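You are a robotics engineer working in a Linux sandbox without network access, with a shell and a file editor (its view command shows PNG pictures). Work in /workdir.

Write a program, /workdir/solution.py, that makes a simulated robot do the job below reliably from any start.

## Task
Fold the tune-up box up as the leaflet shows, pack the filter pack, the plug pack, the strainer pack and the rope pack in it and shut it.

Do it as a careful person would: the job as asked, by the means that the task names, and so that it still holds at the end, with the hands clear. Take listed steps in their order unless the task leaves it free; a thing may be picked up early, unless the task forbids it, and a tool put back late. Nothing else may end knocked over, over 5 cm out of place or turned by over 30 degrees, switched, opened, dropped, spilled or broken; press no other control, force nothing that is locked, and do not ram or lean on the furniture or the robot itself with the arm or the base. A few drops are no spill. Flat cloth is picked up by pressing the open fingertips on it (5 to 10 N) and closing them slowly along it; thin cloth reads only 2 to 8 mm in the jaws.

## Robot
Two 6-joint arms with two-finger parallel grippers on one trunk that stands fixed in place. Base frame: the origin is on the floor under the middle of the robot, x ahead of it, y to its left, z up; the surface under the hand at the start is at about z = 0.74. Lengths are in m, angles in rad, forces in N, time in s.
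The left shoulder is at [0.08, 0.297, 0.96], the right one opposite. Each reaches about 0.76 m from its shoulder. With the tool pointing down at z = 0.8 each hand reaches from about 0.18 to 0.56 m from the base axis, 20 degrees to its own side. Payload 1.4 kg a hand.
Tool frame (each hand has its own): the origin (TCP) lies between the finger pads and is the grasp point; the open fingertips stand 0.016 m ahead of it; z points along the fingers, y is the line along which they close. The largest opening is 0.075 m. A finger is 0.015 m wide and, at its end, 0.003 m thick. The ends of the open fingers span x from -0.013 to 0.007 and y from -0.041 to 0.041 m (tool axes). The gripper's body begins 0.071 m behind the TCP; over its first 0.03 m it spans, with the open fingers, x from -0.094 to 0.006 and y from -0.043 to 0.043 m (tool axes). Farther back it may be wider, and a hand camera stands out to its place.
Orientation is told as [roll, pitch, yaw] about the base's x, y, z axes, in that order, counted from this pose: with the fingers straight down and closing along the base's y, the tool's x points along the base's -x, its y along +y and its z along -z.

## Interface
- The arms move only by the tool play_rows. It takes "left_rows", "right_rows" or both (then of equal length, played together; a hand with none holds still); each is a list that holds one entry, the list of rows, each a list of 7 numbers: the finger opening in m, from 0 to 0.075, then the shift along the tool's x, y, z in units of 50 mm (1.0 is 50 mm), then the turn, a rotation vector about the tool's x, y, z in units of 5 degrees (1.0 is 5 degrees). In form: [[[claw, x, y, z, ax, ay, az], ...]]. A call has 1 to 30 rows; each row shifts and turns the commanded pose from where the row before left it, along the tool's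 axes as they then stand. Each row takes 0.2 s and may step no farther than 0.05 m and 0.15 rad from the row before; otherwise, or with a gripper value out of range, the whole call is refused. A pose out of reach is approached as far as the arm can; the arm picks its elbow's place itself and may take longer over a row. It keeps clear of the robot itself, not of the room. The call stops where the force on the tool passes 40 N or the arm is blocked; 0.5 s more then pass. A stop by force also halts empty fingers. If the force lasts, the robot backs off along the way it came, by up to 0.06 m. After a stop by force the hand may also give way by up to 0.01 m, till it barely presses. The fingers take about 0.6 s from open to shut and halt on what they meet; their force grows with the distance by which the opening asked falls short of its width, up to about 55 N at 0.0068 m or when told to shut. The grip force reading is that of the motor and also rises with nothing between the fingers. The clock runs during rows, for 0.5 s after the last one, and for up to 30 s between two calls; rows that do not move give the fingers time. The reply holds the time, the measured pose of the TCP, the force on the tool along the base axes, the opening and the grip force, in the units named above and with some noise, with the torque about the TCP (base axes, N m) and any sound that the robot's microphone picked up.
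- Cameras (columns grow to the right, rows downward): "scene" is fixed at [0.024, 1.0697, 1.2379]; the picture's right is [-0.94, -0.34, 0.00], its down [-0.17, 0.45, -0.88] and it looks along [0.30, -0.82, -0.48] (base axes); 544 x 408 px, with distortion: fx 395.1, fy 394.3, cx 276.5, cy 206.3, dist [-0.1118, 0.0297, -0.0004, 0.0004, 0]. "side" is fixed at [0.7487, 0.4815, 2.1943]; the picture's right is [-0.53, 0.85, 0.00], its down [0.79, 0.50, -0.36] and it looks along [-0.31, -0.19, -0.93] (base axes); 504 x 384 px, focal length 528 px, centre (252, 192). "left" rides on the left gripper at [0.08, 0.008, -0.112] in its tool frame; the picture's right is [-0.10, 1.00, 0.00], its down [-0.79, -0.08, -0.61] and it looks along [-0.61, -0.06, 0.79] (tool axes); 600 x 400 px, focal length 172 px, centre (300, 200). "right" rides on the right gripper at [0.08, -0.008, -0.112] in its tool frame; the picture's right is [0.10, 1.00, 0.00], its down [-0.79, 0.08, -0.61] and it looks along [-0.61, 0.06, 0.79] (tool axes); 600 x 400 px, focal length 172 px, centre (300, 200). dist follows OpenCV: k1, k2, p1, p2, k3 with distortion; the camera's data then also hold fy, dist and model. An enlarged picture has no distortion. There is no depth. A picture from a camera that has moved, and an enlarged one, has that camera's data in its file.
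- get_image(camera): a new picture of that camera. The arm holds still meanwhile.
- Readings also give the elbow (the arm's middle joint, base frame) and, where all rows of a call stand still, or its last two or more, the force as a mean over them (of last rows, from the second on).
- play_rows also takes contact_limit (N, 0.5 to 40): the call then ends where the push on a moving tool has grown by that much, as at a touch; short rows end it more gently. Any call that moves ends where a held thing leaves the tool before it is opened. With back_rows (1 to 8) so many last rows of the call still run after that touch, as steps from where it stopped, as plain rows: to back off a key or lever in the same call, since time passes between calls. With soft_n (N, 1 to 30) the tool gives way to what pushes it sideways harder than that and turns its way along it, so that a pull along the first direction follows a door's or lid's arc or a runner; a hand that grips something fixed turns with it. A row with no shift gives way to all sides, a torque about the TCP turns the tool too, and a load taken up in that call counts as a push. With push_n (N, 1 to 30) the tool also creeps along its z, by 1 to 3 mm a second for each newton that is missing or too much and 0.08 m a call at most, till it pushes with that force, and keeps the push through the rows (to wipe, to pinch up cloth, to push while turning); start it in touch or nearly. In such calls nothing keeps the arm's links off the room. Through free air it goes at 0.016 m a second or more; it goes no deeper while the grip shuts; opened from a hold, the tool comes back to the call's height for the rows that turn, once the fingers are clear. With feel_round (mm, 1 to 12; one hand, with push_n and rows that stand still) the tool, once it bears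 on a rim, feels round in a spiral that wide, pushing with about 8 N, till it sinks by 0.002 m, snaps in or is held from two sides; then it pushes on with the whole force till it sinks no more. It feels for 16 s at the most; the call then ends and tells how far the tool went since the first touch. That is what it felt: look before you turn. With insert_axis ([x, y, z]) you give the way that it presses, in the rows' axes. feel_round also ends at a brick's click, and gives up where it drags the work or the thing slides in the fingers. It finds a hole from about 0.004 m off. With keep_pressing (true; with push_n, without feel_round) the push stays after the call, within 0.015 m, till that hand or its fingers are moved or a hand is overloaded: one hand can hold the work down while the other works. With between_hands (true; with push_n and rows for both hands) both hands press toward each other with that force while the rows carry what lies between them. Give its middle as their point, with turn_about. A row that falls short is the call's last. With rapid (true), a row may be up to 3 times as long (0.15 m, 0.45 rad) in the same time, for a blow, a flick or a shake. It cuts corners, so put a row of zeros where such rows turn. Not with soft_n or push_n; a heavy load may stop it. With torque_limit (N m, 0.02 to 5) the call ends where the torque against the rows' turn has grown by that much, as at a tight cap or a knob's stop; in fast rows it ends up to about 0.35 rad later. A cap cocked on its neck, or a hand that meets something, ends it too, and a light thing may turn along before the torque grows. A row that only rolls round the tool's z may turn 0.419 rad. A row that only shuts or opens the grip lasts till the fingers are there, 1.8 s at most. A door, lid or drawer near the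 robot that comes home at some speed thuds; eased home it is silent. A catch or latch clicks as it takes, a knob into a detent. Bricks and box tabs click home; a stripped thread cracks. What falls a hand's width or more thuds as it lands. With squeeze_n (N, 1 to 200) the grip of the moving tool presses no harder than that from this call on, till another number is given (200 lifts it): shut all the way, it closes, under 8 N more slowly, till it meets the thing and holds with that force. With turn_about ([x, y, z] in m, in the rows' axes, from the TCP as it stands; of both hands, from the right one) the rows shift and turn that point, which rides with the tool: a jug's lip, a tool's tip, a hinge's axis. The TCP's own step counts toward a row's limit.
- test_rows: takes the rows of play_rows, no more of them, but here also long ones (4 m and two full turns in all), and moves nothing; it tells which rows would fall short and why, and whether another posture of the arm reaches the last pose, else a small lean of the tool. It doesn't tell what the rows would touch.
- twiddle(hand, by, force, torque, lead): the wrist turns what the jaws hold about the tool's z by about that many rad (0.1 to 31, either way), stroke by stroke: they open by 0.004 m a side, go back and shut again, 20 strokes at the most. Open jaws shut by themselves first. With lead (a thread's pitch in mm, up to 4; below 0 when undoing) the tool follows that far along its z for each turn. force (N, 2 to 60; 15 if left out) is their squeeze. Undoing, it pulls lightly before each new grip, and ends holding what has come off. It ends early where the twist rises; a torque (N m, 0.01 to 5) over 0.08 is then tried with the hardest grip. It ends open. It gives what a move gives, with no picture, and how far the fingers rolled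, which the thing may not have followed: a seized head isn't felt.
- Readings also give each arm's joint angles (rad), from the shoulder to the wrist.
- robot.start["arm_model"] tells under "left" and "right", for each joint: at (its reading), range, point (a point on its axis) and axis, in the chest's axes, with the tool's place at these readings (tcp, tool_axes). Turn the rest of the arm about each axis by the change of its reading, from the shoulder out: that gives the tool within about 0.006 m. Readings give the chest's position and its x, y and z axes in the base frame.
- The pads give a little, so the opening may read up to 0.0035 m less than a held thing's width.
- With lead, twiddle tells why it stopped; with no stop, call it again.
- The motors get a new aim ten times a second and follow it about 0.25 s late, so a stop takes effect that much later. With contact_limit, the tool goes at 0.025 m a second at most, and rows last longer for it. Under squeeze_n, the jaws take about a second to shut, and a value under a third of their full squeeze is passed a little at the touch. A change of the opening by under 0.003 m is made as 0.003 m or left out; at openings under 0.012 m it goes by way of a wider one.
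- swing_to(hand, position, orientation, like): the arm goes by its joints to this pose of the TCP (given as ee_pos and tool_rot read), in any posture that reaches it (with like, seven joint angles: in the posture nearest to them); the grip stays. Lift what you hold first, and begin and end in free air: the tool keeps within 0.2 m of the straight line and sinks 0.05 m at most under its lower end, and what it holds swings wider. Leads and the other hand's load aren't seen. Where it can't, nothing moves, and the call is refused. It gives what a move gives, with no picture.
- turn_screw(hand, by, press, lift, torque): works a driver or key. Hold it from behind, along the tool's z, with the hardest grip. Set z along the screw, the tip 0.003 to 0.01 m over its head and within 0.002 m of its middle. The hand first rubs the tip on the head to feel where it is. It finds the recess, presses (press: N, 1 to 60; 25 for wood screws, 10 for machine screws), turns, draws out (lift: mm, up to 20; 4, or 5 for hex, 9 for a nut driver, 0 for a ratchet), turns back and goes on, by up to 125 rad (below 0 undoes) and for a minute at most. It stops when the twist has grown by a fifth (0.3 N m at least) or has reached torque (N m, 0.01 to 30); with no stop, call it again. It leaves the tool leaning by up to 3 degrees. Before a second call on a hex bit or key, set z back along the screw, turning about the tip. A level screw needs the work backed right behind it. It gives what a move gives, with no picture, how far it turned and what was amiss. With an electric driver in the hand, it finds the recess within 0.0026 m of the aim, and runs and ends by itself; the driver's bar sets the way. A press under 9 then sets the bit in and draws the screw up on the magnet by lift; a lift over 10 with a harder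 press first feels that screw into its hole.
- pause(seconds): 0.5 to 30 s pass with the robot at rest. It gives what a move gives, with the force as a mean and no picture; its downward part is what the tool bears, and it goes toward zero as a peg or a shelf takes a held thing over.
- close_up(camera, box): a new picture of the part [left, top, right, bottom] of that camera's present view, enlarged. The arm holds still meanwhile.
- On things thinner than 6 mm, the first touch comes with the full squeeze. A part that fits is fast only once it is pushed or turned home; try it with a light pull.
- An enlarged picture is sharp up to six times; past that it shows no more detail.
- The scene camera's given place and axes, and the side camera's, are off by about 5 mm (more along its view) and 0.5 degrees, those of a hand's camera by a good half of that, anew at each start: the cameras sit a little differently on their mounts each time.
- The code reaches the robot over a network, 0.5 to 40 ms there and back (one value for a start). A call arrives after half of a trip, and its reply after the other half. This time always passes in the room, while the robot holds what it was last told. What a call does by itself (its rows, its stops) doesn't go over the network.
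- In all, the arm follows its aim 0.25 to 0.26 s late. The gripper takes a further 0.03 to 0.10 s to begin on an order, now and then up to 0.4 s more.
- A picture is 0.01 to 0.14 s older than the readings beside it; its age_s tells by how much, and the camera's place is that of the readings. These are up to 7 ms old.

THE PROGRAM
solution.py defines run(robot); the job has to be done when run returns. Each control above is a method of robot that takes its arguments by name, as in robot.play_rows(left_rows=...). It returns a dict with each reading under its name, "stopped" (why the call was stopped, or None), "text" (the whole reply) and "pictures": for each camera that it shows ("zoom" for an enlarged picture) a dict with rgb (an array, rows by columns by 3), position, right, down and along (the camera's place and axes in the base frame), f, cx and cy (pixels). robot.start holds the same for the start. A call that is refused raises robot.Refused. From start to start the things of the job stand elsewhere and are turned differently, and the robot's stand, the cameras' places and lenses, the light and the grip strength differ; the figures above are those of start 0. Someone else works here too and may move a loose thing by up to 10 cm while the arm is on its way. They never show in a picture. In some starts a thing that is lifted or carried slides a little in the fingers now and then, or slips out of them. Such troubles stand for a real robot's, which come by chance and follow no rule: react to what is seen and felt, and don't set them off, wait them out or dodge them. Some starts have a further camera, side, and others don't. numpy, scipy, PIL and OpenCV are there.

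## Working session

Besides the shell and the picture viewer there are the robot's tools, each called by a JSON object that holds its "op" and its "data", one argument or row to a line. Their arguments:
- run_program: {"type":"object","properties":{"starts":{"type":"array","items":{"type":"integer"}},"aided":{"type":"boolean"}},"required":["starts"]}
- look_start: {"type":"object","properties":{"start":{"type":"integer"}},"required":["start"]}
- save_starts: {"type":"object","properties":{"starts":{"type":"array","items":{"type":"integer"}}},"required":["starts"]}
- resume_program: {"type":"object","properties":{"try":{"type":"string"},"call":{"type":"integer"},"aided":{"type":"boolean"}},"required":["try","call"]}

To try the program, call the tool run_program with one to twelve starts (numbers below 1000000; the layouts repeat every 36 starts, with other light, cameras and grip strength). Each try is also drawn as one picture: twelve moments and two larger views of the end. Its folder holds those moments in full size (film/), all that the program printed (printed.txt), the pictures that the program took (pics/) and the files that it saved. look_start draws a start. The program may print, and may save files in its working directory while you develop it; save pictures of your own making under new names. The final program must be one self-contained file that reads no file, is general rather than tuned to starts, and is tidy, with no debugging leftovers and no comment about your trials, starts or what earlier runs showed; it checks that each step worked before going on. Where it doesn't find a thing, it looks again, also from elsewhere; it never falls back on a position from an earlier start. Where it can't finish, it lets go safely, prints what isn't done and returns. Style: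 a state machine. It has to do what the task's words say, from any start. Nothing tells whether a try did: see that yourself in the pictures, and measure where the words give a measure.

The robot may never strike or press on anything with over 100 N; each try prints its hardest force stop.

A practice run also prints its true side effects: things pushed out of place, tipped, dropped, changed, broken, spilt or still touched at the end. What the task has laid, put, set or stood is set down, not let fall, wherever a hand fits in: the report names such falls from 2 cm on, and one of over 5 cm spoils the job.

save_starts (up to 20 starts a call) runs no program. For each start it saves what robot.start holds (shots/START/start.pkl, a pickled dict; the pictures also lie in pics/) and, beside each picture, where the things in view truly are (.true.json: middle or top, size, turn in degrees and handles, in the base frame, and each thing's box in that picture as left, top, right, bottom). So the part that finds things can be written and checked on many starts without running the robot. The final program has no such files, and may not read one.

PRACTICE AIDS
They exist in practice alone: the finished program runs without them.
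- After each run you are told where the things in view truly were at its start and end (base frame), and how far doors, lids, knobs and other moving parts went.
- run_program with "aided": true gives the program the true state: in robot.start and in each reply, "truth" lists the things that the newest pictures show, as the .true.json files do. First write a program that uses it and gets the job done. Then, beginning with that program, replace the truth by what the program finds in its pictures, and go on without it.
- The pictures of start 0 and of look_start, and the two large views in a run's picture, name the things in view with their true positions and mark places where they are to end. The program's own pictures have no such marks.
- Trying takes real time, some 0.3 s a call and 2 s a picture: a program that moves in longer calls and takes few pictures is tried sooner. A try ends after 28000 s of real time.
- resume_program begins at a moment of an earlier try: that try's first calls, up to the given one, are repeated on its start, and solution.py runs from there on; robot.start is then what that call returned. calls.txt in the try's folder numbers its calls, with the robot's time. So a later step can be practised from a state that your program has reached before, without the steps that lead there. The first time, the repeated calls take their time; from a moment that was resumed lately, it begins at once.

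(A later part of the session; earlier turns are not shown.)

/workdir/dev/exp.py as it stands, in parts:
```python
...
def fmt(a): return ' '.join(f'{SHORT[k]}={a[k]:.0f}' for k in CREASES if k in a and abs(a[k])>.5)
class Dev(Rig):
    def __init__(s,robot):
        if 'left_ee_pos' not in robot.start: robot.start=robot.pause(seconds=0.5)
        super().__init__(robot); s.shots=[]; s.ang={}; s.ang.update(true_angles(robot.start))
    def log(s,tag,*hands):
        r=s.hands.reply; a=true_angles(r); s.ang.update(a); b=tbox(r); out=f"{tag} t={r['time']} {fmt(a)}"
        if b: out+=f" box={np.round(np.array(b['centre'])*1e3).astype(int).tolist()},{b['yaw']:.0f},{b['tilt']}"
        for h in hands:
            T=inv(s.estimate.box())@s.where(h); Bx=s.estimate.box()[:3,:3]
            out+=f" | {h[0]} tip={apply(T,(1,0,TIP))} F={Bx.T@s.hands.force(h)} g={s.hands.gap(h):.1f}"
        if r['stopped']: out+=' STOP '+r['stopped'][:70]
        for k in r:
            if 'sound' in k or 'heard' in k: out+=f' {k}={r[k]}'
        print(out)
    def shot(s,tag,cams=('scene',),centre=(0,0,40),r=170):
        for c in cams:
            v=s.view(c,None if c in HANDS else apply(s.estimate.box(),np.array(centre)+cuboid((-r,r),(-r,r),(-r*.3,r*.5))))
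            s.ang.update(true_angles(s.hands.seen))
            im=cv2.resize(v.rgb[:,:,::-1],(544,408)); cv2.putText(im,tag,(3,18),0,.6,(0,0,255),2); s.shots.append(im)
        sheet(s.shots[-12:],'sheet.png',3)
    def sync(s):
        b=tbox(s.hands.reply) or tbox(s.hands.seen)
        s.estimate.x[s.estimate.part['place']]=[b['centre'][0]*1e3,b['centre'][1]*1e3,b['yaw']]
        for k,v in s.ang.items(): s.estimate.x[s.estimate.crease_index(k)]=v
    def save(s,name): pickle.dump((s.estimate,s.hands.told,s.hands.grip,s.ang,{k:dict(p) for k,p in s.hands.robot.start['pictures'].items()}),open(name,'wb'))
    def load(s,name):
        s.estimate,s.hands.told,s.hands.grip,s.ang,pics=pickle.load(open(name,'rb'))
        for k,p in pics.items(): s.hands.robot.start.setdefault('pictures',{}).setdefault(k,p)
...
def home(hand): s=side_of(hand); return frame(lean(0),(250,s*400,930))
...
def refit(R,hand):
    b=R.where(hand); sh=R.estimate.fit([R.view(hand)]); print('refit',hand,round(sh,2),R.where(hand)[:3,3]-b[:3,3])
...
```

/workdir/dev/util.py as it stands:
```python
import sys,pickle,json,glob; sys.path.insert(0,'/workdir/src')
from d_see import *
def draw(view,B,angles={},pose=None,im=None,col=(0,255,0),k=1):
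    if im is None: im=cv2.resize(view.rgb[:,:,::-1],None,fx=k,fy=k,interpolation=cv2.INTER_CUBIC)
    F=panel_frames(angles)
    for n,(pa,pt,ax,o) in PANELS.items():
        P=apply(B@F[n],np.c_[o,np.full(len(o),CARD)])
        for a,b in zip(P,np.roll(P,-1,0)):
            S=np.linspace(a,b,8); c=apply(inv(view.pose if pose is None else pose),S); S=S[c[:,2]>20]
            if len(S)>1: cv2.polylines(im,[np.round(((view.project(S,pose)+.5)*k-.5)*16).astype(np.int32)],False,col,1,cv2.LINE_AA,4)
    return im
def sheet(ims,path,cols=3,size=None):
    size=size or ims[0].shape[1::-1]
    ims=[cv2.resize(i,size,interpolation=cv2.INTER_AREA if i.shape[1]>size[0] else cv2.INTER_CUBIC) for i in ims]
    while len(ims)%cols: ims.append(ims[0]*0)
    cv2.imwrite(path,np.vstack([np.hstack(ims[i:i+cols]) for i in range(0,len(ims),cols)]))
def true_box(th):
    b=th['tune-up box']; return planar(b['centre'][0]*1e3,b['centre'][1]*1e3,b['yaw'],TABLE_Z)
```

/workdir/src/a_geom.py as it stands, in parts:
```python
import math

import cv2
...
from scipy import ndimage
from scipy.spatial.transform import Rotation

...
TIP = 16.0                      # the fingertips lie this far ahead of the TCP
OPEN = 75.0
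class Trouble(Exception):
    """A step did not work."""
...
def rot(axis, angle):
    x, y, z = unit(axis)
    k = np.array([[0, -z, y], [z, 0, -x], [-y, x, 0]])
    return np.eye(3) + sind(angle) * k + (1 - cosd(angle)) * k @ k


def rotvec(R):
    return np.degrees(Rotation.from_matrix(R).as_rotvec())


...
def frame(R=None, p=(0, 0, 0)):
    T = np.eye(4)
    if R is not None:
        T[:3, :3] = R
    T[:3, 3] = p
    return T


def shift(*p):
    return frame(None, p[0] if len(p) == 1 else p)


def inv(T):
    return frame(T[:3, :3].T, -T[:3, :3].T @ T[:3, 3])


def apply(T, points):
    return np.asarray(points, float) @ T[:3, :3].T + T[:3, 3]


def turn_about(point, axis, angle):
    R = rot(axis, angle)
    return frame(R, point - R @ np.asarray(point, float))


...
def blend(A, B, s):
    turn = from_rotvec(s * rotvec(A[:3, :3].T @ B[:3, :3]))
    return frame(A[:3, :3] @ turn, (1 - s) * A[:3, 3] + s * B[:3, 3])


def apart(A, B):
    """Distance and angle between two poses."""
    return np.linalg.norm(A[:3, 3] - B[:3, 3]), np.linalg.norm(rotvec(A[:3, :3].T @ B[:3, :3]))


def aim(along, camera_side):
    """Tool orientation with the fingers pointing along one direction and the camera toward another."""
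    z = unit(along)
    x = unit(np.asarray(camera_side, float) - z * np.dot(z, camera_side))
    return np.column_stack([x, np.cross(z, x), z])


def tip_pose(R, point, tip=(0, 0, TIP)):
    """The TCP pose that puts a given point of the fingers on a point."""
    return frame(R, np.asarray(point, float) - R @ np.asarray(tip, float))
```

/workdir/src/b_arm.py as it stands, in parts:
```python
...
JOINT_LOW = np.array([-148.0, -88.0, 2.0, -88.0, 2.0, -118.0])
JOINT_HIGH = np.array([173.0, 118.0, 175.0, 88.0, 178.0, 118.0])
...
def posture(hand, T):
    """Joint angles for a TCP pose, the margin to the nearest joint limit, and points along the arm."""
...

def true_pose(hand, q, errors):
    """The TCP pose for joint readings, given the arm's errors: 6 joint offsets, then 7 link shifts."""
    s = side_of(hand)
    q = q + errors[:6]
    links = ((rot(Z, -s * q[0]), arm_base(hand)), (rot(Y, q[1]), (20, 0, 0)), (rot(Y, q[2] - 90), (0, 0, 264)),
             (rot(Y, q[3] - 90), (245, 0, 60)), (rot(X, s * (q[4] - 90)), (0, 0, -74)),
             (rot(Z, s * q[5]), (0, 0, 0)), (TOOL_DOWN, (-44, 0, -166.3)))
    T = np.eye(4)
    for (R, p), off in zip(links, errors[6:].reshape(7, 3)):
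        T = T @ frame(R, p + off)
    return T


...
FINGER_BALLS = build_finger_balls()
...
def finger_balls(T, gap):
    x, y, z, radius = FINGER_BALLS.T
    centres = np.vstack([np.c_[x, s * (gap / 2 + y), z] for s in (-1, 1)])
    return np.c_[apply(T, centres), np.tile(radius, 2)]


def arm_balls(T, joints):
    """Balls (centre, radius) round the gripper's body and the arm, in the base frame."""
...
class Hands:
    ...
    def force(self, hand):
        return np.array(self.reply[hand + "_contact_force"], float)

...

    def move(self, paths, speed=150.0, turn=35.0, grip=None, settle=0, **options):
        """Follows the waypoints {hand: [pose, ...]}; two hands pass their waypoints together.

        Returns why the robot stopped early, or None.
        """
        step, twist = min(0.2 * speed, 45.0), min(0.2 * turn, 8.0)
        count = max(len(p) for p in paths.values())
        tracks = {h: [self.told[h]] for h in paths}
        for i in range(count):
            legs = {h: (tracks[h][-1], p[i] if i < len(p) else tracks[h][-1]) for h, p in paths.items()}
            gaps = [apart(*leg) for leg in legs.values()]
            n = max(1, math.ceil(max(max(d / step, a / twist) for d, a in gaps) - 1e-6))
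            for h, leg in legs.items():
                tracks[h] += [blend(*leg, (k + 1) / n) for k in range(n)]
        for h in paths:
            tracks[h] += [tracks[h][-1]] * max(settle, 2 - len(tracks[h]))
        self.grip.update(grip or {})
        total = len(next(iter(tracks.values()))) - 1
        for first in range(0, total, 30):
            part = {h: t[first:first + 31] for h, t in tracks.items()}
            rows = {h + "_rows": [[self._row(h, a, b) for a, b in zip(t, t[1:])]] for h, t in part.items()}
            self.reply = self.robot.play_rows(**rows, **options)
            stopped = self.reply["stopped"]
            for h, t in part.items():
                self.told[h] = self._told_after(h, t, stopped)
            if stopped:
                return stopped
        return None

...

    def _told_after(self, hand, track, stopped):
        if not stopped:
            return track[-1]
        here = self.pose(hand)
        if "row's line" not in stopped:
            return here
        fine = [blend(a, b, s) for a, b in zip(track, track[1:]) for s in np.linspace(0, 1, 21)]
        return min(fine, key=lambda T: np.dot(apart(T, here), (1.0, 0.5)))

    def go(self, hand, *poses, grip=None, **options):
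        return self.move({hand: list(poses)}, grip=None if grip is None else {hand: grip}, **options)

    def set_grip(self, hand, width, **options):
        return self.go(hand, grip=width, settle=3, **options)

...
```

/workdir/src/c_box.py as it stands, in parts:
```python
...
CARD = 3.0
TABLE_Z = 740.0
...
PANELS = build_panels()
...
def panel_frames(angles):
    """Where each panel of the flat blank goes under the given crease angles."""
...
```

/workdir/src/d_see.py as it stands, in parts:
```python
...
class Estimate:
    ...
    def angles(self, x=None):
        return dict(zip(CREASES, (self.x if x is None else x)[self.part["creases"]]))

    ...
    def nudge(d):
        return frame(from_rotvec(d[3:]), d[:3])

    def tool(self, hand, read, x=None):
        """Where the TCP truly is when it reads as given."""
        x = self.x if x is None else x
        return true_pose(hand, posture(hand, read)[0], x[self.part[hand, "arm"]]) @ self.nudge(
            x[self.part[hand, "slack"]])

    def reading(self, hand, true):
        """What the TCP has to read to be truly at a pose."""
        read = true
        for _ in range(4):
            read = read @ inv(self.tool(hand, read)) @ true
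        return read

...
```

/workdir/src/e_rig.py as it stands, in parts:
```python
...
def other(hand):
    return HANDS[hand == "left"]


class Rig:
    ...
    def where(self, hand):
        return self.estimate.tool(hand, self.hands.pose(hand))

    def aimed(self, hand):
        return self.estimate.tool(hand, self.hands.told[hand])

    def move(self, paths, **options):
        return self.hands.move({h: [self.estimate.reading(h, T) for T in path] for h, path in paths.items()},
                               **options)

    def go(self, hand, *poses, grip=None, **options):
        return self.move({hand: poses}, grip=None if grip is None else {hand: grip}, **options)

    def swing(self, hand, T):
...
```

```bash
cd /workdir; cat > src/f_plan.py <<'EOF'
from e_rig import *


# ---------------------------------------------------------------- keeping clear

TRUNK = (shift(0, 0, 893), np.array([172.0, 410.0, 50.0]))
FIXED_BALLS = np.array([(60, 300, 978, 60), (60, -300, 978, 60)] + [(-47, 0, z, 27) for z in range(950, 1400, 40)], float)


def panel_block(name, F):
    outline = PANELS[name][3]
    low, high = outline.min(0), outline.max(0)
    return F @ shift(*(low + high) / 2, CARD / 2), np.array([*(high - low) / 2, CARD / 2])


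class Blocks:
    """Named cuboids, each a frame at its middle with half its size."""

    def __init__(self, blocks):
        self.names = list(blocks)
        self.back = np.array([inv(F) for F, _ in blocks.values()])
        self.half = np.array([half for _, half in blocks.values()])

    def gaps(self, balls):
        """The least distance of each cuboid from the balls."""
        local = balls[:, :3] @ self.back[:, :3, :3].transpose(0, 2, 1) + self.back[:, None, :3, 3]
        out = np.abs(local) - self.half[:, None]
        distance = np.linalg.norm(np.maximum(out, 0), axis=2) + np.minimum(out.max(2), 0)
        return (distance - balls[:, 3]).min(1)


def ball_gap(a, b):
    return (distance.cdist(a[:, :3], b[:, :3]) - a[:, 3:] - b[:, 3]).min()


def coarse_balls(hand, T, gap):
    return np.vstack([arm_balls(T, posture(hand, T)[2]), finger_balls(T, gap)[::5]])


class Room(Rig):
    """Knows what stands where, and finds ways for the arms."""

    def __init__(self, robot):
        super().__init__(robot)
        self.things = {}
        self.random = np.random.default_rng(0)

    def blocks(self, angles=None):
        box = self.estimate.box()
        frames = panel_frames({**self.estimate.angles(), **(angles or {})})
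        return Blocks({**{name: panel_block(name, box @ F) for name, F in frames.items()}, **self.things})

    def joint_room(self, hand, T):
        """How far a true pose is from the arm's limits and from the robot's own body."""
        _, margin, joints = posture(hand, self.estimate.reading(hand, T))
        balls = arm_balls(T, joints)
        return min(margin, Blocks({"trunk": TRUNK}).gaps(balls)[0], ball_gap(balls, FIXED_BALLS))

    def room(self, hand, T, gap, blocks, touched=()):
        """The least distance from the things in the room; the fingers may touch those named."""
        body, fingers = arm_balls(T, posture(hand, T)[2]), finger_balls(T, gap)
        free = [name not in touched for name in blocks.names]
        gaps = [blocks.gaps(body).min(), blocks.gaps(fingers)[free].min(), (body[:, 2] - body[:, 3]).min() - TABLE_Z]
        if "table" not in touched:
            gaps.append((fingers[:, 2] - fingers[:, 3]).min() - TABLE_Z)
        return min(gaps)

    def _way_checker(self, hand, ends, gap, load):
        blocks = self.blocks()
        partner = np.vstack([coarse_balls(other(hand), self.where(other(hand)), self.hands.gap(other(hand))),
                             FIXED_BALLS])
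        trunk = Blocks({"trunk": TRUNK})

        def rooms(q):
            T = self.estimate.tool_at(hand, q)
            _, margin, joints = posture(hand, true_pose(hand, q))
            balls = np.vstack([arm_balls(T, joints), finger_balls(T, gap)[::5]])
            free = self.room(hand, T, gap, blocks)
            if load is not None:
                carried = np.c_[apply(T, load[:, :3]), load[:, 3]]
                free = min(free, blocks.gaps(carried).min(), (carried[:, 2] - carried[:, 3]).min() - TABLE_Z)
                balls = np.vstack([balls, carried])
            return np.array([margin, trunk.gaps(balls)[0], ball_gap(balls, partner), free])

        wanted = np.array([6.0, 10.0, 22.0, 25.0])
        at_ends = [(q, rooms(q) - 0.5) for q in ends]

        def is_free(q):
            needed = np.min([wanted] + [r + 0.8 * max(0.0, np.abs(q - end).max() - 2) for end, r in at_ends], axis=0)
            return bool(np.all(rooms(q) >= needed))
        return is_free

    def _find_way(self, start, goal, is_free):
        """Joint waypoints from two random trees that grow toward each other."""
        def steps(a, b):
            return np.linspace(a, b, 2 + int(np.abs(b - a).max() / 2.5))[1:]

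        def is_clear(a, b):
            return all(is_free(q) for q in self.random.permutation(steps(a, b)))

        def grow(tree, target):
            branch = min(tree, key=lambda nodes: np.linalg.norm(nodes[-1] - target))
            reached = list(itertools.takewhile(is_free, steps(branch[-1], target)))
            if not reached:
                return None
            tree += [branch + [q] for q in reached[::-1][::6]]
            return branch + [reached[-1]]

        if is_clear(start, goal):
            return [start, goal]
        trees = [[start]], [[goal]]
        for i in range(600):
            spread = np.array([25, 25, 25, 25, 25, 40]) * self.random.uniform(0.2, 1.5)
            target = start + self.random.uniform() * (goal - start) + spread * self.random.normal(size=6)
            first = grow(trees[i % 2], np.clip(target, JOINT_LOW, JOINT_HIGH))
            second = first and grow(trees[1 - i % 2], first[-1])
            if second and np.allclose(first[-1], second[-1]):
                way = (first + second[-2::-1])[::1 - 2 * (i % 2)]
                for _ in range(25):
                    a, b = sorted(self.random.integers(len(way) - 1, size=2))
                    p, q = (way[k] + self.random.uniform() * (way[k + 1] - way[k]) for k in (a, b))
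                    if a < b and is_clear(p, q):
                        way = way[:a + 1] + [p, q] + way[b + 1:]
                return way
        raise Trouble("no free way for the arm")

    def travel(self, hand, T, grip=None, load=None, speed=200.0):
        """Goes to a true pose round everything known; a load is given as balls in the tool frame."""
        start = posture(hand, self.hands.told[hand])[0]
        goal, margin, _ = posture(hand, self.estimate.reading(hand, T))
        if margin < 1:
            raise Trouble("a pose is out of the arm's reach")
        gap = max(self.hands.gap(hand), grip or 0.0)
        way = self._find_way(start, goal, self._way_checker(hand, (start, goal), gap, load))
        along = np.r_[0, np.cumsum([np.abs(b - a).max() + 1e-6 for a, b in zip(way, way[1:])])]
        marks = np.linspace(0, along[-1], 2 + int(along[-1] / 4.5))[1:]
        joints = np.column_stack([np.interp(marks, along, column) for column in np.transpose(way)])
        stopped = self.hands.go(hand, *[true_pose(hand, q) for q in joints], grip=grip, speed=speed, turn=40, settle=1)
        if stopped:
            raise Trouble("the arm was stopped on its way: " + stopped)
EOF
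python3 - <<'EOF'
import re
p='/workdir/src/a_geom.py'; s=open(p).read()
s=s.replace("import math\n","import itertools\nimport math\n").replace("from scipy.spatial.transform","from scipy.spatial import distance\nfrom scipy.spatial.transform")
open(p,'w').write(s)
p='/workdir/src/b_arm.py'; s=open(p).read()
s=s.replace("def true_pose(hand, q, errors):","def true_pose(hand, q, errors=np.zeros(27)):")
open(p,'w').write(s)
p='/workdir/src/d_see.py'; s=open(p).read()
s=s.replace('''    def tool(self, hand, read, x=None):
        """Where the TCP truly is when it reads as given."""
        x = self.x if x is None else x
        return true_pose(hand, posture(hand, read)[0], x[self.part[hand, "arm"]]) @ self.nudge(
            x[self.part[hand, "slack"]])
''','''    def tool_at(self, hand, q, x=None):
        x = self.x if x is None else x
        return true_pose(hand, q, x[self.part[hand, "arm"]]) @ self.nudge(x[self.part[hand, "slack"]])

    def tool(self, hand, read, x=None):
        """Where the TCP truly is when it reads as given."""
        return self.tool_at(hand, posture(hand, read)[0], x)
''')
open(p,'w').write(s)
p='/workdir/src/f_plan.py'; s=open(p).read()
s=s.replace("        distance = np.linalg.norm(np.maximum(out, 0), axis=2) + np.minimum(out.max(2), 0)\n        return (distance - balls[:, 3]).min(1)","        away = np.linalg.norm(np.maximum(out, 0), axis=2) + np.minimum(out.max(2), 0)\n        return (away - balls[:, 3]).min(1)")
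open(p,'w').write(s)
EOF
cat > /tmp/t.py <<'EOF'
import sys,pickle,time; sys.path.insert(0,'/workdir/src')
from f_plan import *
class Rb: pass
r=Rb(); r.start=pickle.load(open('/workdir/shots/21/start.pkl','rb'))
R=Room(r); R.estimate.x[R.estimate.part['place']]=(462,39,-1)
print(len(FINGER_BALLS))
T=R.where('left'); b=R.blocks()
t=time.time()
for i in range(100): R.room('left',T,75,b)
print((time.time()-t)/100); t=time.time()
for i in range(100): R.joint_room('left',T)
print((time.time()-t)/100)
q=posture('left',T)[0]; f=R._way_checker('left',(q,q),75,None); t=time.time()
for i in range(100): f(q)
print((time.time()-t)/100, R.joint_room('left',T), R.room('left',T,75,b))
EOF
python3 /tmp/t.py
```

```text
60
0.00044246673583984373
0.0009949183464050292
0.0009671902656555176 15.013100660097038 195.4825488914496
```

```bash
cd /workdir; python3 - <<'EOF'
p='/workdir/src/b_arm.py'; s=open(p).read()
a=s.index("    def move(self, paths, speed=150.0"); b=s.index("    def _told_after")
s=s[:a]+'''    def move(self, paths, speed=150.0, turn=35.0, grips=None, settle=0, **options):
        """Follows the waypoints {hand: [pose, ...]}, with one opening for all of them or one for each.

        Two hands pass their waypoints together. Returns why the robot stopped early, or None.
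        """
        step, twist = min(0.2 * speed, 45.0), min(0.2 * turn, 8.0)
        count = max(1, *(len(p) for p in paths.values()))
        stops, openings = {}, {}
        for h, path in paths.items():
            stops[h] = [self.told[h], *path]
            stops[h] += stops[h][-1:] * (count - len(path))
            wanted = (grips or {}).get(h, self.grip[h])
            openings[h] = [self.grip[h], *wanted] if np.ndim(wanted) else [wanted] * (count + 1)
        marks = []
        for i in range(count):
            legs = [apart(*s[i:i + 2]) for s in stops.values()]
            n = max(1, math.ceil(max(max(d / step, a / twist) for d, a in legs) - 1e-6))
            marks += [(i, (k + 1) / n) for k in range(n)]
        marks += marks[-1:] * settle
        for first in range(0, len(marks), 30):
            tracks, rows = {}, {}
            for h in paths:
                part = marks[first:first + 30]
                tracks[h] = [self.told[h]] + [blend(*stops[h][i:i + 2], s) for i, s in part]
                widths = [np.clip(np.interp(s, (0, 1), openings[h][i:i + 2]), 0, OPEN) for i, s in part]
                rows[h + "_rows"] = [[self._row(*leg) for leg in zip(widths, tracks[h], tracks[h][1:])]]
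                self.grip[h] = float(widths[-1])
            self.reply = self.robot.play_rows(**rows, **options)
            stopped = self.reply["stopped"]
            for h, track in tracks.items():
                self.told[h] = self._told_after(h, track, stopped)
            if stopped:
                return stopped
        return None

    @staticmethod
    def _row(width, A, B):
        step = inv(A) @ B
        return [float(width) / 1000] + (step[:3, 3] / 50).tolist() + (rotvec(step[:3, :3]) / 5).tolist()

'''+s[b:]
s=s.replace("grip=None if grip is None else {hand: grip}","grips=None if grip is None else {hand: grip}").replace("grip=width, settle=3,","grip=width, settle=1,")
open(p,'w').write(s)
p='/workdir/src/e_rig.py'; s=open(p).read()
s=s.replace("grip=None if grip is None else {hand: grip}","grips=None if grip is None else {hand: grip}")
open(p,'w').write(s)
p='/workdir/dev/exp.py'; s=open(p).read()
s=s.replace("from e_rig import *","from f_plan import *").replace("class Dev(Rig):","class Dev(Room):")
open(p,'w').write(s)
EOF
cat > solution.py <<'EOF'
import sys; sys.path.insert(0,'/workdir/dev')
from exp import *
def pinch_fold(R,h,name,along,cam,target,L=53.2):
    E=R.estimate; H=R.hands
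    parent,point,axis,_=PANELS[name]
    d=71.5-L
    def basis():
        F=E.frames()[parent]; a=F[:3,:3]@axis; o=np.cross(Z,a)
        return apply(F,point)+a*along-o*(d+1.5)+Z*1.5,a,o
    P,a,o=basis(); R0=aim(-Z,cam*a); s=-np.sign(R0[:,1]@o)
    def pose(roll,gap,depth,bias=0): return tip_pose(rot(a,roll)@R0,P-depth*Z-bias*o,(1,s*(gap/2+1.5),TIP))
    R.travel(h,pose(-2,75,-40),grip=75); refit(R,h); P,a,o=basis()
    roll=-2; R.go(h,pose(roll,75,-10),speed=80); depth=3
    for i in range(6):
        R.go(h,pose(roll,75,depth),speed=25,settle=1); f=H.force(h)[2]
        if f>22: break
        depth+=np.clip((27-f)/2,2,7)
    for i in range(4):
        lever=-1000*np.dot(H.reply[h+'_wrist_torque'],a)/H.force(h)[2]; R.log(f'lever {lever:.0f} depth {depth:.0f}',h)
        if 8<lever<30: break
        roll+=np.clip((18-lever)/30,-1.5,1.5); R.go(h,pose(roll,75,depth),settle=1)
    R.go(h,pose(roll,71,depth,8),grip=60,settle=2,squeeze_n=22); g=H.gap(h); R.log(f'shut {H.reply[h+"_grip_force"]}',h)
    R.go(h,pose(roll+17,g,depth+1,8),turn=30); R.log(f'roll {H.reply[h+"_grip_force"]}',h)
    R.go(h,pose(roll+17,75,depth+1,0),grip=75); R.log('open',h)
    R.go(h,pose(roll+2,75,depth,0),turn=30); R.log('back',h)
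    R.go(h,pose(roll+2,71,depth,8),grip=60,settle=2); g=H.gap(h); R.log(f'shut {H.reply[h+"_grip_force"]}',h)
    R.go(h,pose(roll+22,g-3,depth+1,8),turn=30,grip=g-10); R.log(f'roll {H.reply[h+"_grip_force"]}',h)
    for g in (55,45,35,28,24):
        R.go(h,pose(roll+22,g,depth+1,3),grip=[g],speed=15,settle=1); R.log(f'close {g} {H.reply[h+"_grip_force"]}',h)
    R.shot('closed',('scene',),centre=(-100,-40,40),r=130)
    R.go(h,pose(roll+22,60,depth+1,0),grip=[60],speed=30,settle=1); R.log('open',h)
    R.go(h,pose(roll+5,60,-10),pose(roll+5,60,-70)); R.log('up',h)
def run(robot):
    R=Dev(robot); R.load('/workdir/dev/s21a.pkl'); E=R.estimate; B=E.box(); H=R.hands
    R.go('left',shift(0,0,80)@R.aimed('left')); R.travel('left',home('left'))
    R.go('right',shift(0,0,40)@R.aimed('right'),grip=75)
    pinch_fold(R,'right','near side',-20,-1,104)
    R.shot('end',('scene',),centre=(-100,-40,20),r=130); print(fmt(R.ang))
    R.save('/workdir/dev/s21c.pkl'); R.hands.reply=robot.pause(seconds=0.5)
EOF
```

```text
(no output)
```

{"op": "resume_program", "data": {
  "try": "015_start21",
  "call": 54,
  "aided": true
}}

```text
start 21: the program ran to its end; ended at 76 s after 27 calls; force stops 2, the hardest at 82 N; side effects: none; picture: runs/023_start21/film.png
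truly, at the start (base frame, m): tune-up box middle [0.462, 0.039, 0.741], turned -1.0 degrees; filter pack middle [0.372, -0.276, 0.753], turned 173.0 degrees; tune-up box inside top [0.462, 0.041, 0.743], turned -1.0 degrees; plug pack middle [0.489, -0.223, 0.752], turned 16.0 degrees; strainer pack middle [0.621, -0.353, 0.754], turned 8.0 degrees; rope pack middle [0.631, -0.236, 0.752], turned -141.0 degrees; tune-up box left side middle [0.339, 0.042, 0.741], turned to 0.0 degrees (shut 90.0, open 0.0); tune-up box left front ear middle [0.337, -0.071, 0.741], turned to -0.0 degrees (shut 90.0, open 0.0); tune-up box left back ear middle [0.341, 0.154, 0.741], turned to 0.0 degrees (shut 90.0, open 0.0); tune-up box front wall middle [0.46, -0.074, 0.741], turned to -0.0 degrees (shut 90.0, open 0.0); tune-up box back wall middle [0.464, 0.153, 0.741], turned to -0.0 degrees (shut 90.0, open 0.0); tune-up box wall top middle [0.459, -0.104, 0.741], turned to -0.0 degrees (shut 90.0, open 0.0); tune-up box left lid wing middle [0.354, 0.266, 0.741], turned to 0.0 degrees (shut 90.0, open 0.0); tune-up box inner wall middle [0.459, -0.133, 0.741], turned to -0.0 degrees (shut 90.0, open 0.0); tune-up box lid middle [0.466, 0.261, 0.741], turned to 0.0 degrees (shut 90.0, open 0.0); tune-up box right side middle [0.585, 0.037, 0.741], turned to 0.0 degrees (shut 90.0, open 0.0)
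truly, at the end (base frame, m): tune-up box middle [0.484, 0.057, 0.742], turned -8.0 degrees; filter pack middle [0.372, -0.276, 0.753], turned 173.0 degrees; tune-up box inside top [0.484, 0.059, 0.743], turned -8.0 degrees; plug pack middle [0.489, -0.223, 0.752], turned 16.0 degrees; strainer pack middle [0.621, -0.353, 0.754], turned 8.0 degrees; rope pack middle [0.631, -0.236, 0.752], turned -141.0 degrees; tune-up box left side middle [0.363, 0.075, 0.745], turned to 7.9 degrees (shut 90.0, open 0.0); tune-up box left back ear middle [0.379, 0.186, 0.745], turned to 0.0 degrees (shut 90.0, open 0.0); tune-up box left front ear middle [0.347, -0.037, 0.745], turned to 0.0 degrees (shut 90.0, open 0.0); tune-up box back wall middle [0.5, 0.17, 0.742], turned to 0.0 degrees (shut 90.0, open 0.0); tune-up box front wall middle [0.468, -0.055, 0.742], turned to 0.0 degrees (shut 90.0, open 0.0); tune-up box wall top middle [0.464, -0.084, 0.742], turned to -0.0 degrees (shut 90.0, open 0.0); tune-up box left lid wing middle [0.404, 0.296, 0.742], turned to 0.0 degrees (shut 90.0, open 0.0); tune-up box inner wall middle [0.46, -0.113, 0.742], turned to -0.0 degrees (shut 90.0, open 0.0); tune-up box lid middle [0.515, 0.276, 0.742], turned to -0.0 degrees (shut 90.0, open 0.0); tune-up box right side middle [0.606, 0.04, 0.742], turned to 0.1 degrees (shut 90.0, open 0.0)
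truly, parts that move: tune-up box left side turns from 90 (shut) to 0 (open) degrees: 0 at the start, 0 to 9.4 on the way, 7.9 at the end; tune-up box left front ear turns from 90 (shut) to 0 (open) degrees: -0 at the start, -0 to -0 on the way, 0 at the end; tune-up box left back ear turns from 90 (shut) to 0 (open) degrees: 0 at the start, 0 to 0 on the way, 0 at the end; tune-up box front wall turns from 90 (shut) to 0 (open) degrees: -0 at the start, -0 to -0 on the way, 0 at the end; tune-up box back wall turns from 90 (shut) to 0 (open) degrees: -0 at the start, -0 to -0 on the way, 0 at the end; tune-up box wall top turns from 90 (shut) to 0 (open) degrees: -0 at the start, -0 to -0 on the way, -0 at the end; tune-up box left lid wing turns from 90 (shut) to 0 (open) degrees: 0 at the start, 0 to 0 on the way, 0 at the end; tune-up box inner wall turns from 90 (shut) to 0 (open) degrees: -0 at the start, -0 to -0 on the way, -0 at the end
refit right 0.97 [3.3 1.5 1.8]
lever -28 depth 20 t=54.3  box=[462, 40, 741],-1,0 | r tip=[-115.9  -21.1   -3. ] F=[ 0.1  2.3 24.5] g=74.9
lever 30 depth 20 t=55.2  box=[462, 40, 741],-1,0 | r tip=[-114.7  -21.6   -2.6] F=[-5.9 -0.4 22. ] g=74.5
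shut 19.9 t=56.3 nS=2 box=[462, 39, 741],-1,0 | r tip=[-113.1  -23.5   -2. ] F=[-8.2  2.9 23.6] g=73.5
roll 0.1 t=58.0 nS=8 box=[463, 40, 741],-1,0 | r tip=[-117.1  -27.2    5.5] F=[-4.  -2.3 13.2] g=59.8
open t=59.2 nS=8 box=[463, 40, 741],-1,0 | r tip=[-124.1  -26.6    7.7] F=[ 2.2  4.  17.1] g=74.5
back t=60.4 nS=8 box=[463, 40, 741],-1,0 | r tip=[-121.9  -24.1   -0.5] F=[-5.2  4.2 23.9] g=74.2
shut 18.4 t=61.5 nS=9 box=[463, 39, 741],-1,0 | r tip=[-116.3  -25.5   -0.6] F=[-6.7  1.9 22.7] g=64.8
roll 0.0 t=62.8 nS=8 box=[474, 44, 741],-2,0 | r tip=[-97.   -3.6  17.7] F=[ 0.3  0.7 16.6] g=57.7 STOP stopped in row 4 (right hand): the force on the tool passed its limit 
close 55 0.0 t=63.9 nS=8 box=[504, 60, 741],-5,0 | r tip=[-66.2  18.9   6.7] F=[15.3 20.2  7.4] g=54.2 STOP stopped in row 2 (right hand): the force on the tool passed its limit 
close 45 0.0 t=66.1 nS=8 box=[504, 60, 742],-5,0 | r tip=[-69.2  11.1   8.1] F=[-1.2 -1.3 -1.5] g=44.8
close 35 0.1 t=67.6 nS=8 box=[504, 60, 742],-5,0 | r tip=[-67.1  13.1   8.1] F=[-1.3 -0.1 -2. ] g=41.6
close 28 0.0 t=68.9 nS=8 box=[504, 60, 742],-5,0 | r tip=[-70.    8.2   3.2] F=[-1.  -0.8 -2.1] g=30.8
close 24 0.1 t=69.8 nS=8 box=[504, 60, 742],-5,0 | r tip=[-64.1  13.7   8.7] F=[-2.  -0.  -1.5] g=26.6
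open t=73.0 nS=8 box=[504, 60, 742],-5,0 | r tip=[-81.8   8.6   8.6] F=[3.4 3.1 1.3] g=60.5
up t=75.0 nS=8 box=[484, 57, 742],-8,0 | r tip=[-117.2   40.9   45.7] F=[ 0.2 -0.2 -0.3] g=60.5 STOP stopped in row 5 (right hand): the arm was blocked; the commanded pose
nS=8
```

```bash
cd /workdir; cat > /tmp/t.py <<'EOF'
import sys,pickle,time; sys.path.insert(0,'/workdir/dev')
from exp import *
E=pickle.load(open('/workdir/dev/s21a.pkl','rb'))[0]
for roll in (0,10,15,20,25):
    R0=aim(-Z,-Y); T=tip_pose(rot(Y,roll)@R0,(462-77,39-20,743-20),(1,35*np.sign(R0[0,1]),TIP))
    print(roll,posture('right',E.reading('right',T))[:2])
EOF
python3 /tmp/t.py; grep -n . runs/023_start21/calls.txt | tail -30 | cut -c1-100 | head -5
```

```text
0 (array([ 52.9,  56.1,  76. ,  42.5,  89.5, -40.6]), np.float64(45.4937017312505))
10 (array([ 49.8,  63.3,  60.5,  57.2,  81.7, -44.1]), np.float64(30.83899731877213))
15 (array([ 48.3,  68.7,  49.6,  66.2,  78.1, -46.1]), np.float64(21.82258031595731))
20 (array([ 46.8,  77.8,  31.4,  79. ,  74.7, -48.3]), 6.131221178008445)
25 (array([ 45.6,  86.8,  13.8,  91.7,  71.5, -50.5]), -59.0718157986737)
52:52 38.4 s play_rows
53:53 39.5 s play_rows
54:54 40.5 s pause
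55:55 41.6 s play_rows
56:56 45.6 s play_rows
```

```bash
cd /workdir; python3 - <<'EOF'
p='/workdir/src/e_rig.py'; s=open(p).read()
a=s.index("    def move(self, paths"); b=s.index("    def go(self")
s=s[:a]+'''    def move(self, paths, **options):
        readings = {h: [self.estimate.reading(h, T) for T in path] for h, path in paths.items()}
        if any(posture(h, T)[1] < 1 for h, path in readings.items() for T in path):
            raise Trouble("a pose is out of the arm's reach")
        return self.hands.move(readings, **options)

'''+s[b:]
open(p,'w').write(s)
s=open('/workdir/solution.py').read()
s=s.replace("""    R.go('left',shift(0,0,80)@R.aimed('left')); R.travel('left',home('left'))
    R.go('right',shift(0,0,40)@R.aimed('right'),grip=75)
    pinch_fold(R,'right','near side',-20,-1,104)""","""    R.go('right',shift(0,0,80)@R.aimed('right')); R.travel('right',home('right'))
    R.go('left',shift(0,0,40)@R.aimed('left'),grip=75)
    pinch_fold(R,'left','near side',40,-1,104)""").replace("def run(robot):","def run(robot):\n  try: go(robot)\n  except Trouble as e: print(e)\ndef go(robot):")
s=s.replace("aim(-Z,cam*a)","aim(-Z,cam*a); print([round(posture(h,E.reading(h,tip_pose(rot(a,22)@aim(-Z,c*a),P)))[1]) for c in (1,-1)])").replace("40,-1,104","40,1,104")
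open('/workdir/solution.py','w').write(s)
EOF
cat > /tmp/t.py <<'EOF'
import sys,pickle,time; sys.path.insert(0,'/workdir/dev')
from exp import *
E=pickle.load(open('/workdir/dev/s21a.pkl','rb'))[0]
for c in (1,-1):
  for roll in (0,25):
    R0=aim(-Z,c*Y); T=tip_pose(rot(Y,roll)@R0,(462-77,39+40,743-20),(1,35*np.sign(R0[0,1]),TIP))
    print(c,roll,posture('left',E.reading('left',T))[:2])
EOF
python3 /tmp/t.py
```

```text
1 0 (array([ 43.4,  43.1, 103.7,  30.2,  89.4, -44.6]), np.float64(57.80970152804675))
1 25 (array([ 36.5,  59.6,  72.5,  65.6,  75. , -54.2]), np.float64(22.440453376713123))
-1 0 (array([ 31.9,  35. , 119.9,  22. ,  88.9, 123.9]), np.float64(-5.88741718171832))
-1 25 (array([ 26. ,  51.1,  90.1,  58.6,  78.4, 115.9]), np.float64(2.1483839009663797))
```

{"op": "resume_program", "data": {
  "try": "015_start21",
  "call": 54,
  "aided": true
}}

```text
start 21: the program ran to its end; ended at 76 s after 28 calls; force stops 0; side effects: none; picture: runs/024_start21/film.png
truly, at the start (base frame, m): tune-up box middle [0.462, 0.039, 0.741], turned -1.0 degrees; filter pack middle [0.372, -0.276, 0.753], turned 173.0 degrees; tune-up box inside top [0.462, 0.041, 0.743], turned -1.0 degrees; plug pack middle [0.489, -0.223, 0.752], turned 16.0 degrees; strainer pack middle [0.621, -0.353, 0.754], turned 8.0 degrees; rope pack middle [0.631, -0.236, 0.752], turned -141.0 degrees; tune-up box left side middle [0.339, 0.042, 0.741], turned to 0.0 degrees (shut 90.0, open 0.0); tune-up box left front ear middle [0.337, -0.071, 0.741], turned to -0.0 degrees (shut 90.0, open 0.0); tune-up box left back ear middle [0.341, 0.154, 0.741], turned to 0.0 degrees (shut 90.0, open 0.0); tune-up box front wall middle [0.46, -0.074, 0.741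], turned to -0.0 degrees (shut 90.0, open 0.0); tune-up box back wall middle [0.464, 0.153, 0.741], turned to -0.0 degrees (shut 90.0, open 0.0); tune-up box wall top middle [0.459, -0.104, 0.741], turned to -0.0 degrees (shut 90.0, open 0.0); tune-up box left lid wing middle [0.354, 0.266, 0.741], turned to 0.0 degrees (shut 90.0, open 0.0); tune-up box inner wall middle [0.459, -0.133, 0.741], turned to -0.0 degrees (shut 90.0, open 0.0); tune-up box lid middle [0.466, 0.261, 0.741], turned to 0.0 degrees (shut 90.0, open 0.0); tune-up box right side middle [0.585, 0.037, 0.741], turned to 0.0 degrees (shut 90.0, open 0.0)
truly, at the end (base frame, m): tune-up box middle [0.457, 0.039, 0.742], turned -1.0 degrees; filter pack middle [0.372, -0.276, 0.753], turned 173.0 degrees; tune-up box inside top [0.457, 0.041, 0.743], turned -1.0 degrees; plug pack middle [0.489, -0.223, 0.752], turned 16.0 degrees; strainer pack middle [0.621, -0.353, 0.754], turned 8.0 degrees; rope pack middle [0.631, -0.236, 0.752], turned -141.0 degrees; tune-up box left side middle [0.334, 0.042, 0.742], turned to 1.2 degrees (shut 90.0, open 0.0); tune-up box left back ear middle [0.337, 0.155, 0.742], turned to 0.0 degrees (shut 90.0, open 0.0); tune-up box back wall middle [0.46, 0.152, 0.742], turned to -0.0 degrees (shut 90.0, open 0.0); tune-up box left front ear middle [0.332, -0.07, 0.742], turned to 0.0 degrees (shut 90.0, open 0.0); tune-up box front wall middle [0.455, -0.074, 0.742], turned to 0.0 degrees (shut 90.0, open 0.0); tune-up box left lid wing middle [0.35, 0.266, 0.742], turned to 0.0 degrees (shut 90.0, open 0.0); tune-up box lid middle [0.462, 0.26, 0.741], turned to 0.0 degrees (shut 90.0, open 0.0); tune-up box wall top middle [0.454, -0.104, 0.742], turned to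 -0.0 degrees (shut 90.0, open 0.0); tune-up box right side middle [0.58, 0.036, 0.742], turned to 0.0 degrees (shut 90.0, open 0.0); tune-up box inner wall middle [0.453, -0.133, 0.742], turned to -0.0 degrees (shut 90.0, open 0.0)
truly, parts that move: tune-up box left side turns from 90 (shut) to 0 (open) degrees: 0 at the start, 0 to 3.6 on the way, 1.2 at the end; tune-up box left front ear turns from 90 (shut) to 0 (open) degrees: -0 at the start, -0 to -0 on the way, 0 at the end; tune-up box left back ear turns from 90 (shut) to 0 (open) degrees: 0 at the start, 0 to 0 on the way, 0 at the end; tune-up box front wall turns from 90 (shut) to 0 (open) degrees: -0 at the start, -0 to -0 on the way, 0 at the end; tune-up box back wall turns from 90 (shut) to 0 (open) degrees: -0 at the start, -0 to -0 on the way, -0 at the end; tune-up box wall top turns from 90 (shut) to 0 (open) degrees: -0 at the start, -0 to -0 on the way, -0 at the end; tune-up box left lid wing turns from 90 (shut) to 0 (open) degrees: 0 at the start, 0 to 0 on the way, 0 at the end; tune-up box inner wall turns from 90 (shut) to 0 (open) degrees: -0 at the start, -0 to -0 on the way, -0 at the end
[19, 4]
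refit left 0.97 [ 2.9  2.6 -1.4]
lever -22 depth 10 t=54.1  box=[460, 39, 741],-1,0 | l tip=[-115.7   41.9    0.6] F=[-0.3 -0.  22.9] g=74.9
lever 31 depth 10 t=55.0  box=[460, 39, 741],-1,0 | l tip=[-115.    42.2    1.1] F=[-5.1 -1.  18. ] g=74.5
lever 33 depth 10 t=56.0  box=[460, 39, 741],-1,0 | l tip=[-114.9   42.2    1.1] F=[-5.  -1.5 17.4] g=74.5
lever -26 depth 10 t=56.9  box=[460, 39, 741],-1,0 | l tip=[-115.2   42.     1. ] F=[ 1.  -2.3 21. ] g=74.5
shut 20.0 t=58.9 nS=4 box=[461, 39, 741],-1,0 | l tip=[-112.3   43.7    2.5] F=[-4.5 -4.1 22.3] g=71.1
roll 0.0 t=60.5 nS=1 box=[462, 39, 741],-1,0 | l tip=[-108.6   42.9   12. ] F=[-1.6 -0.2 13.1] g=60.9
open t=61.8 nS=1 box=[462, 39, 741],-1,0 | l tip=[-115.7   42.1   13.5] F=[ 0.9 -1.9 16.1] g=74.5
back t=62.9 nS=1 box=[462, 39, 741],-1,0 | l tip=[-118.1   43.2    3.5] F=[-2.7 -2.7 21.4] g=74.5
shut 0.0 t=64.0 nS=1 box=[461, 39, 741],-1,0 | l tip=[-111.4   43.8    3.3] F=[-5.7 -2.5 20.2] g=60.9
roll 0.0 t=65.3 nS=1 box=[461, 39, 741],-1,0 | l tip=[-104.    43.2   13.1] F=[-4.4 -0.1 10.4] g=51.8
close 55 0.1 t=66.4 nS=1 box=[461, 39, 741],-1,0 | l tip=[-105.4   42.6   13.1] F=[ 3.4 -2.4 14.5] g=54.6
close 45 0.1 t=67.5 nS=1 box=[460, 39, 741],-1,0 | l tip=[-102.8   43.    11.5] F=[-0.7 -0.3 13.4] g=45.8
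close 35 0.0 t=69.1 nS=1 box=[458, 39, 741],-1,0 | l tip=[-99.3  43.1   9.3] F=[ 1.9 -3.  11.8] g=33.6
close 28 0.0 t=70.8 nS=1 box=[457, 39, 741],-1,0 | l tip=[-96.9  43.1   8. ] F=[-1.4 -1.2 11.1] g=26.6
close 24 0.1 t=71.7 nS=1 box=[457, 39, 741],-1,0 | l tip=[-96.   42.9   7.6] F=[ 3.3 -3.3 10.4] g=23.4
open t=73.2 nS=1 box=[457, 39, 741],-1,0 | l tip=[-113.9   41.7   14.7] F=[ 3.  -3.3 14.1] g=59.5
up t=74.9 nS=1 box=[457, 39, 742],-1,0 | l tip=[-108.8   40.8   73.4] F=[ 0.4  0.7 -1.5] g=59.8
nS=1
```

```bash
cd /workdir; cat > src/g_fold.py <<'EOF'
from f_plan import *


# ---------------------------------------------------------------- folding

class Pinch:
    """Open fingers astride a crease: one stands on the flat card, the other at the free edge."""

    def __init__(self, estimate, hand, crease, edge, along, side, pitch):
        self.estimate, self.hand, self.crease = estimate, hand, crease
        self.edge, self.along, self.side, self.pitch = edge, along, side, pitch
        self.inset = OPEN - 3.0 - edge

    def axes(self):
        """The point under the inner pad, the crease's axis and the way out to the free edge."""
        parent, point, axis, _ = PANELS[self.crease]
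        F = self.estimate.frames()[parent]
        axis = F[:3, :3] @ axis
        outward = np.cross(Z, axis)
        return apply(F, point) + self.along * axis - self.inset * outward + CARD / 2 * Z, axis, outward

    def pose(self, roll, gap=OPEN, height=0.0):
        point, axis, outward = self.axes()
        R = aim(-Z, self.side * axis) @ rot(Y, self.pitch)
        corner = (np.interp(self.pitch, (-5, 5), (-5, 7)), -np.sign(R[:, 1] @ outward) * gap / 2, TIP)
        return tip_pose(rot(axis, roll) @ R, point + height * Z, corner)


class Folder(Room):
    def best(self, options, rate, what):
        rated = [(rate(option), i) for i, option in enumerate(options)]
        score, i = max(rated)
        self.note(f"best {what}: {score:.1f} {i}")
        if score < 0:
            raise Trouble("no room to " + what)
        return options[i]

    def ease(self, hand, poses, gap, touched, angles=None):
        """How comfortably a hand passes through poses; below zero it can't."""
        blocks = self.blocks(angles)
        return min(min(self.joint_room(hand, T) - 5, self.room(hand, T, gap, blocks, touched), 20) for T in poses)

    def plan_pinch(self, crease, edge, places, hands=HANDS):
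        def rate(p):
            poses = [p.pose(-2, height=40), p.pose(-2, height=-5), p.pose(22, height=-5), p.pose(22, 25, -5)]
            return self.ease(p.hand, poses, OPEN, ["table", *PANELS]) - 0.25 * abs(p.pitch) - 0.02 * abs(p.along)
        options = [Pinch(self.estimate, hand, crease, edge, along, side, pitch) for hand in hands
                   for along in places for side in (-1, 1) for pitch in (-20, -10, 0, 10, 20)]
        return self.best(options, rate, "pinch the " + crease)
EOF
python3 - <<'EOF'
p='/workdir/dev/exp.py'; s=open(p).read()
s=s.replace("from f_plan import *","from g_fold import *").replace("class Dev(Room):","class Dev(Folder):\n    def note(s,text,*hands):\n        if hands: s.log(text,*hands)\n        else: print(text)")
s=s.replace("""g={s.hands.gap(h):.1f}\"""","""g={s.hands.gap(h):.1f}/{r[h+'_grip_force']:.0f}N\"""")
open(p,'w').write(s)
EOF
cat > solution.py <<'EOF'
import sys; sys.path.insert(0,'/workdir/dev')
from exp import *
def lift(R,p,SQ,PUSH,turn):
    E=R.estimate; H=R.hands; h=p.hand; print('==',p.crease,h,p.along,p.side,p.pitch,SQ,PUSH,turn)
    R.travel(h,p.pose(-2,height=40),grip=75); refit(R,h); P,a,o=p.axes()
    roll=-3.5; R.go(h,p.pose(roll,height=4),speed=80)
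    R.go(h,settle=7,push_n=PUSH)
    def rolled(by,**k):
        T=R.where(h); piv=apply(T,(1,-np.sign(T[:3,1]@o)*H.gap(h)/2,TIP))
        R.go(h,turn_about(piv,a,by)@R.aimed(h),push_n=PUSH,**k)
    for i in range(4):
        lever=-1000*np.dot(H.reply[h+'_wrist_torque'],a)/H.force(h)[2]; T=R.where(h); R.log(f'lever {lever:.0f} tilt {math.degrees(math.asin(T[2,1]*np.sign(T[:3,1]@o))):.1f}',h)
        if -10<lever<30: break
        rolled(np.clip((10-lever)/35,-1.5,1.5),settle=2)
    R.go(h,grip=58,settle=3,squeeze_n=SQ,push_n=PUSH); R.log('shut',h)
    for k in range(3):
        rolled(7,turn=turn); R.log('roll',h)
    R.go(h,grip=75,squeeze_n=200); R.go(h,shift(0,0,50)@R.where(h)); R.log('up',h)
def run(robot):
  try: go(robot)
  except Trouble as e: print(e)
def go(robot):
    R=Dev(robot); R.load('/workdir/dev/s21a.pkl'); E=R.estimate; B=E.box(); H=R.hands
    R.go('right',shift(0,0,80)@R.aimed('right')); R.travel('right',home('right'))
    R.go('left',shift(0,0,40)@R.aimed('left'),grip=75)
    lift(R,R.plan_pinch('near side',53.2,(-40,0,40),['left']),17,24,30)
    lift(R,R.plan_pinch('flap',45.2,(-50,0,50),['left']),17,24,30)
    lift(R,R.plan_pinch('near wing',44.7,(230,),['left']),17,24,30)
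    R.travel('left',home('left'))
    lift(R,R.plan_pinch('inner',51.6,(-20,0,20),['right']),17,24,30)
    R.shot('end',('scene',),centre=(0,0,20),r=230); print(fmt(R.ang))
EOF
```

```text
(no output)
```

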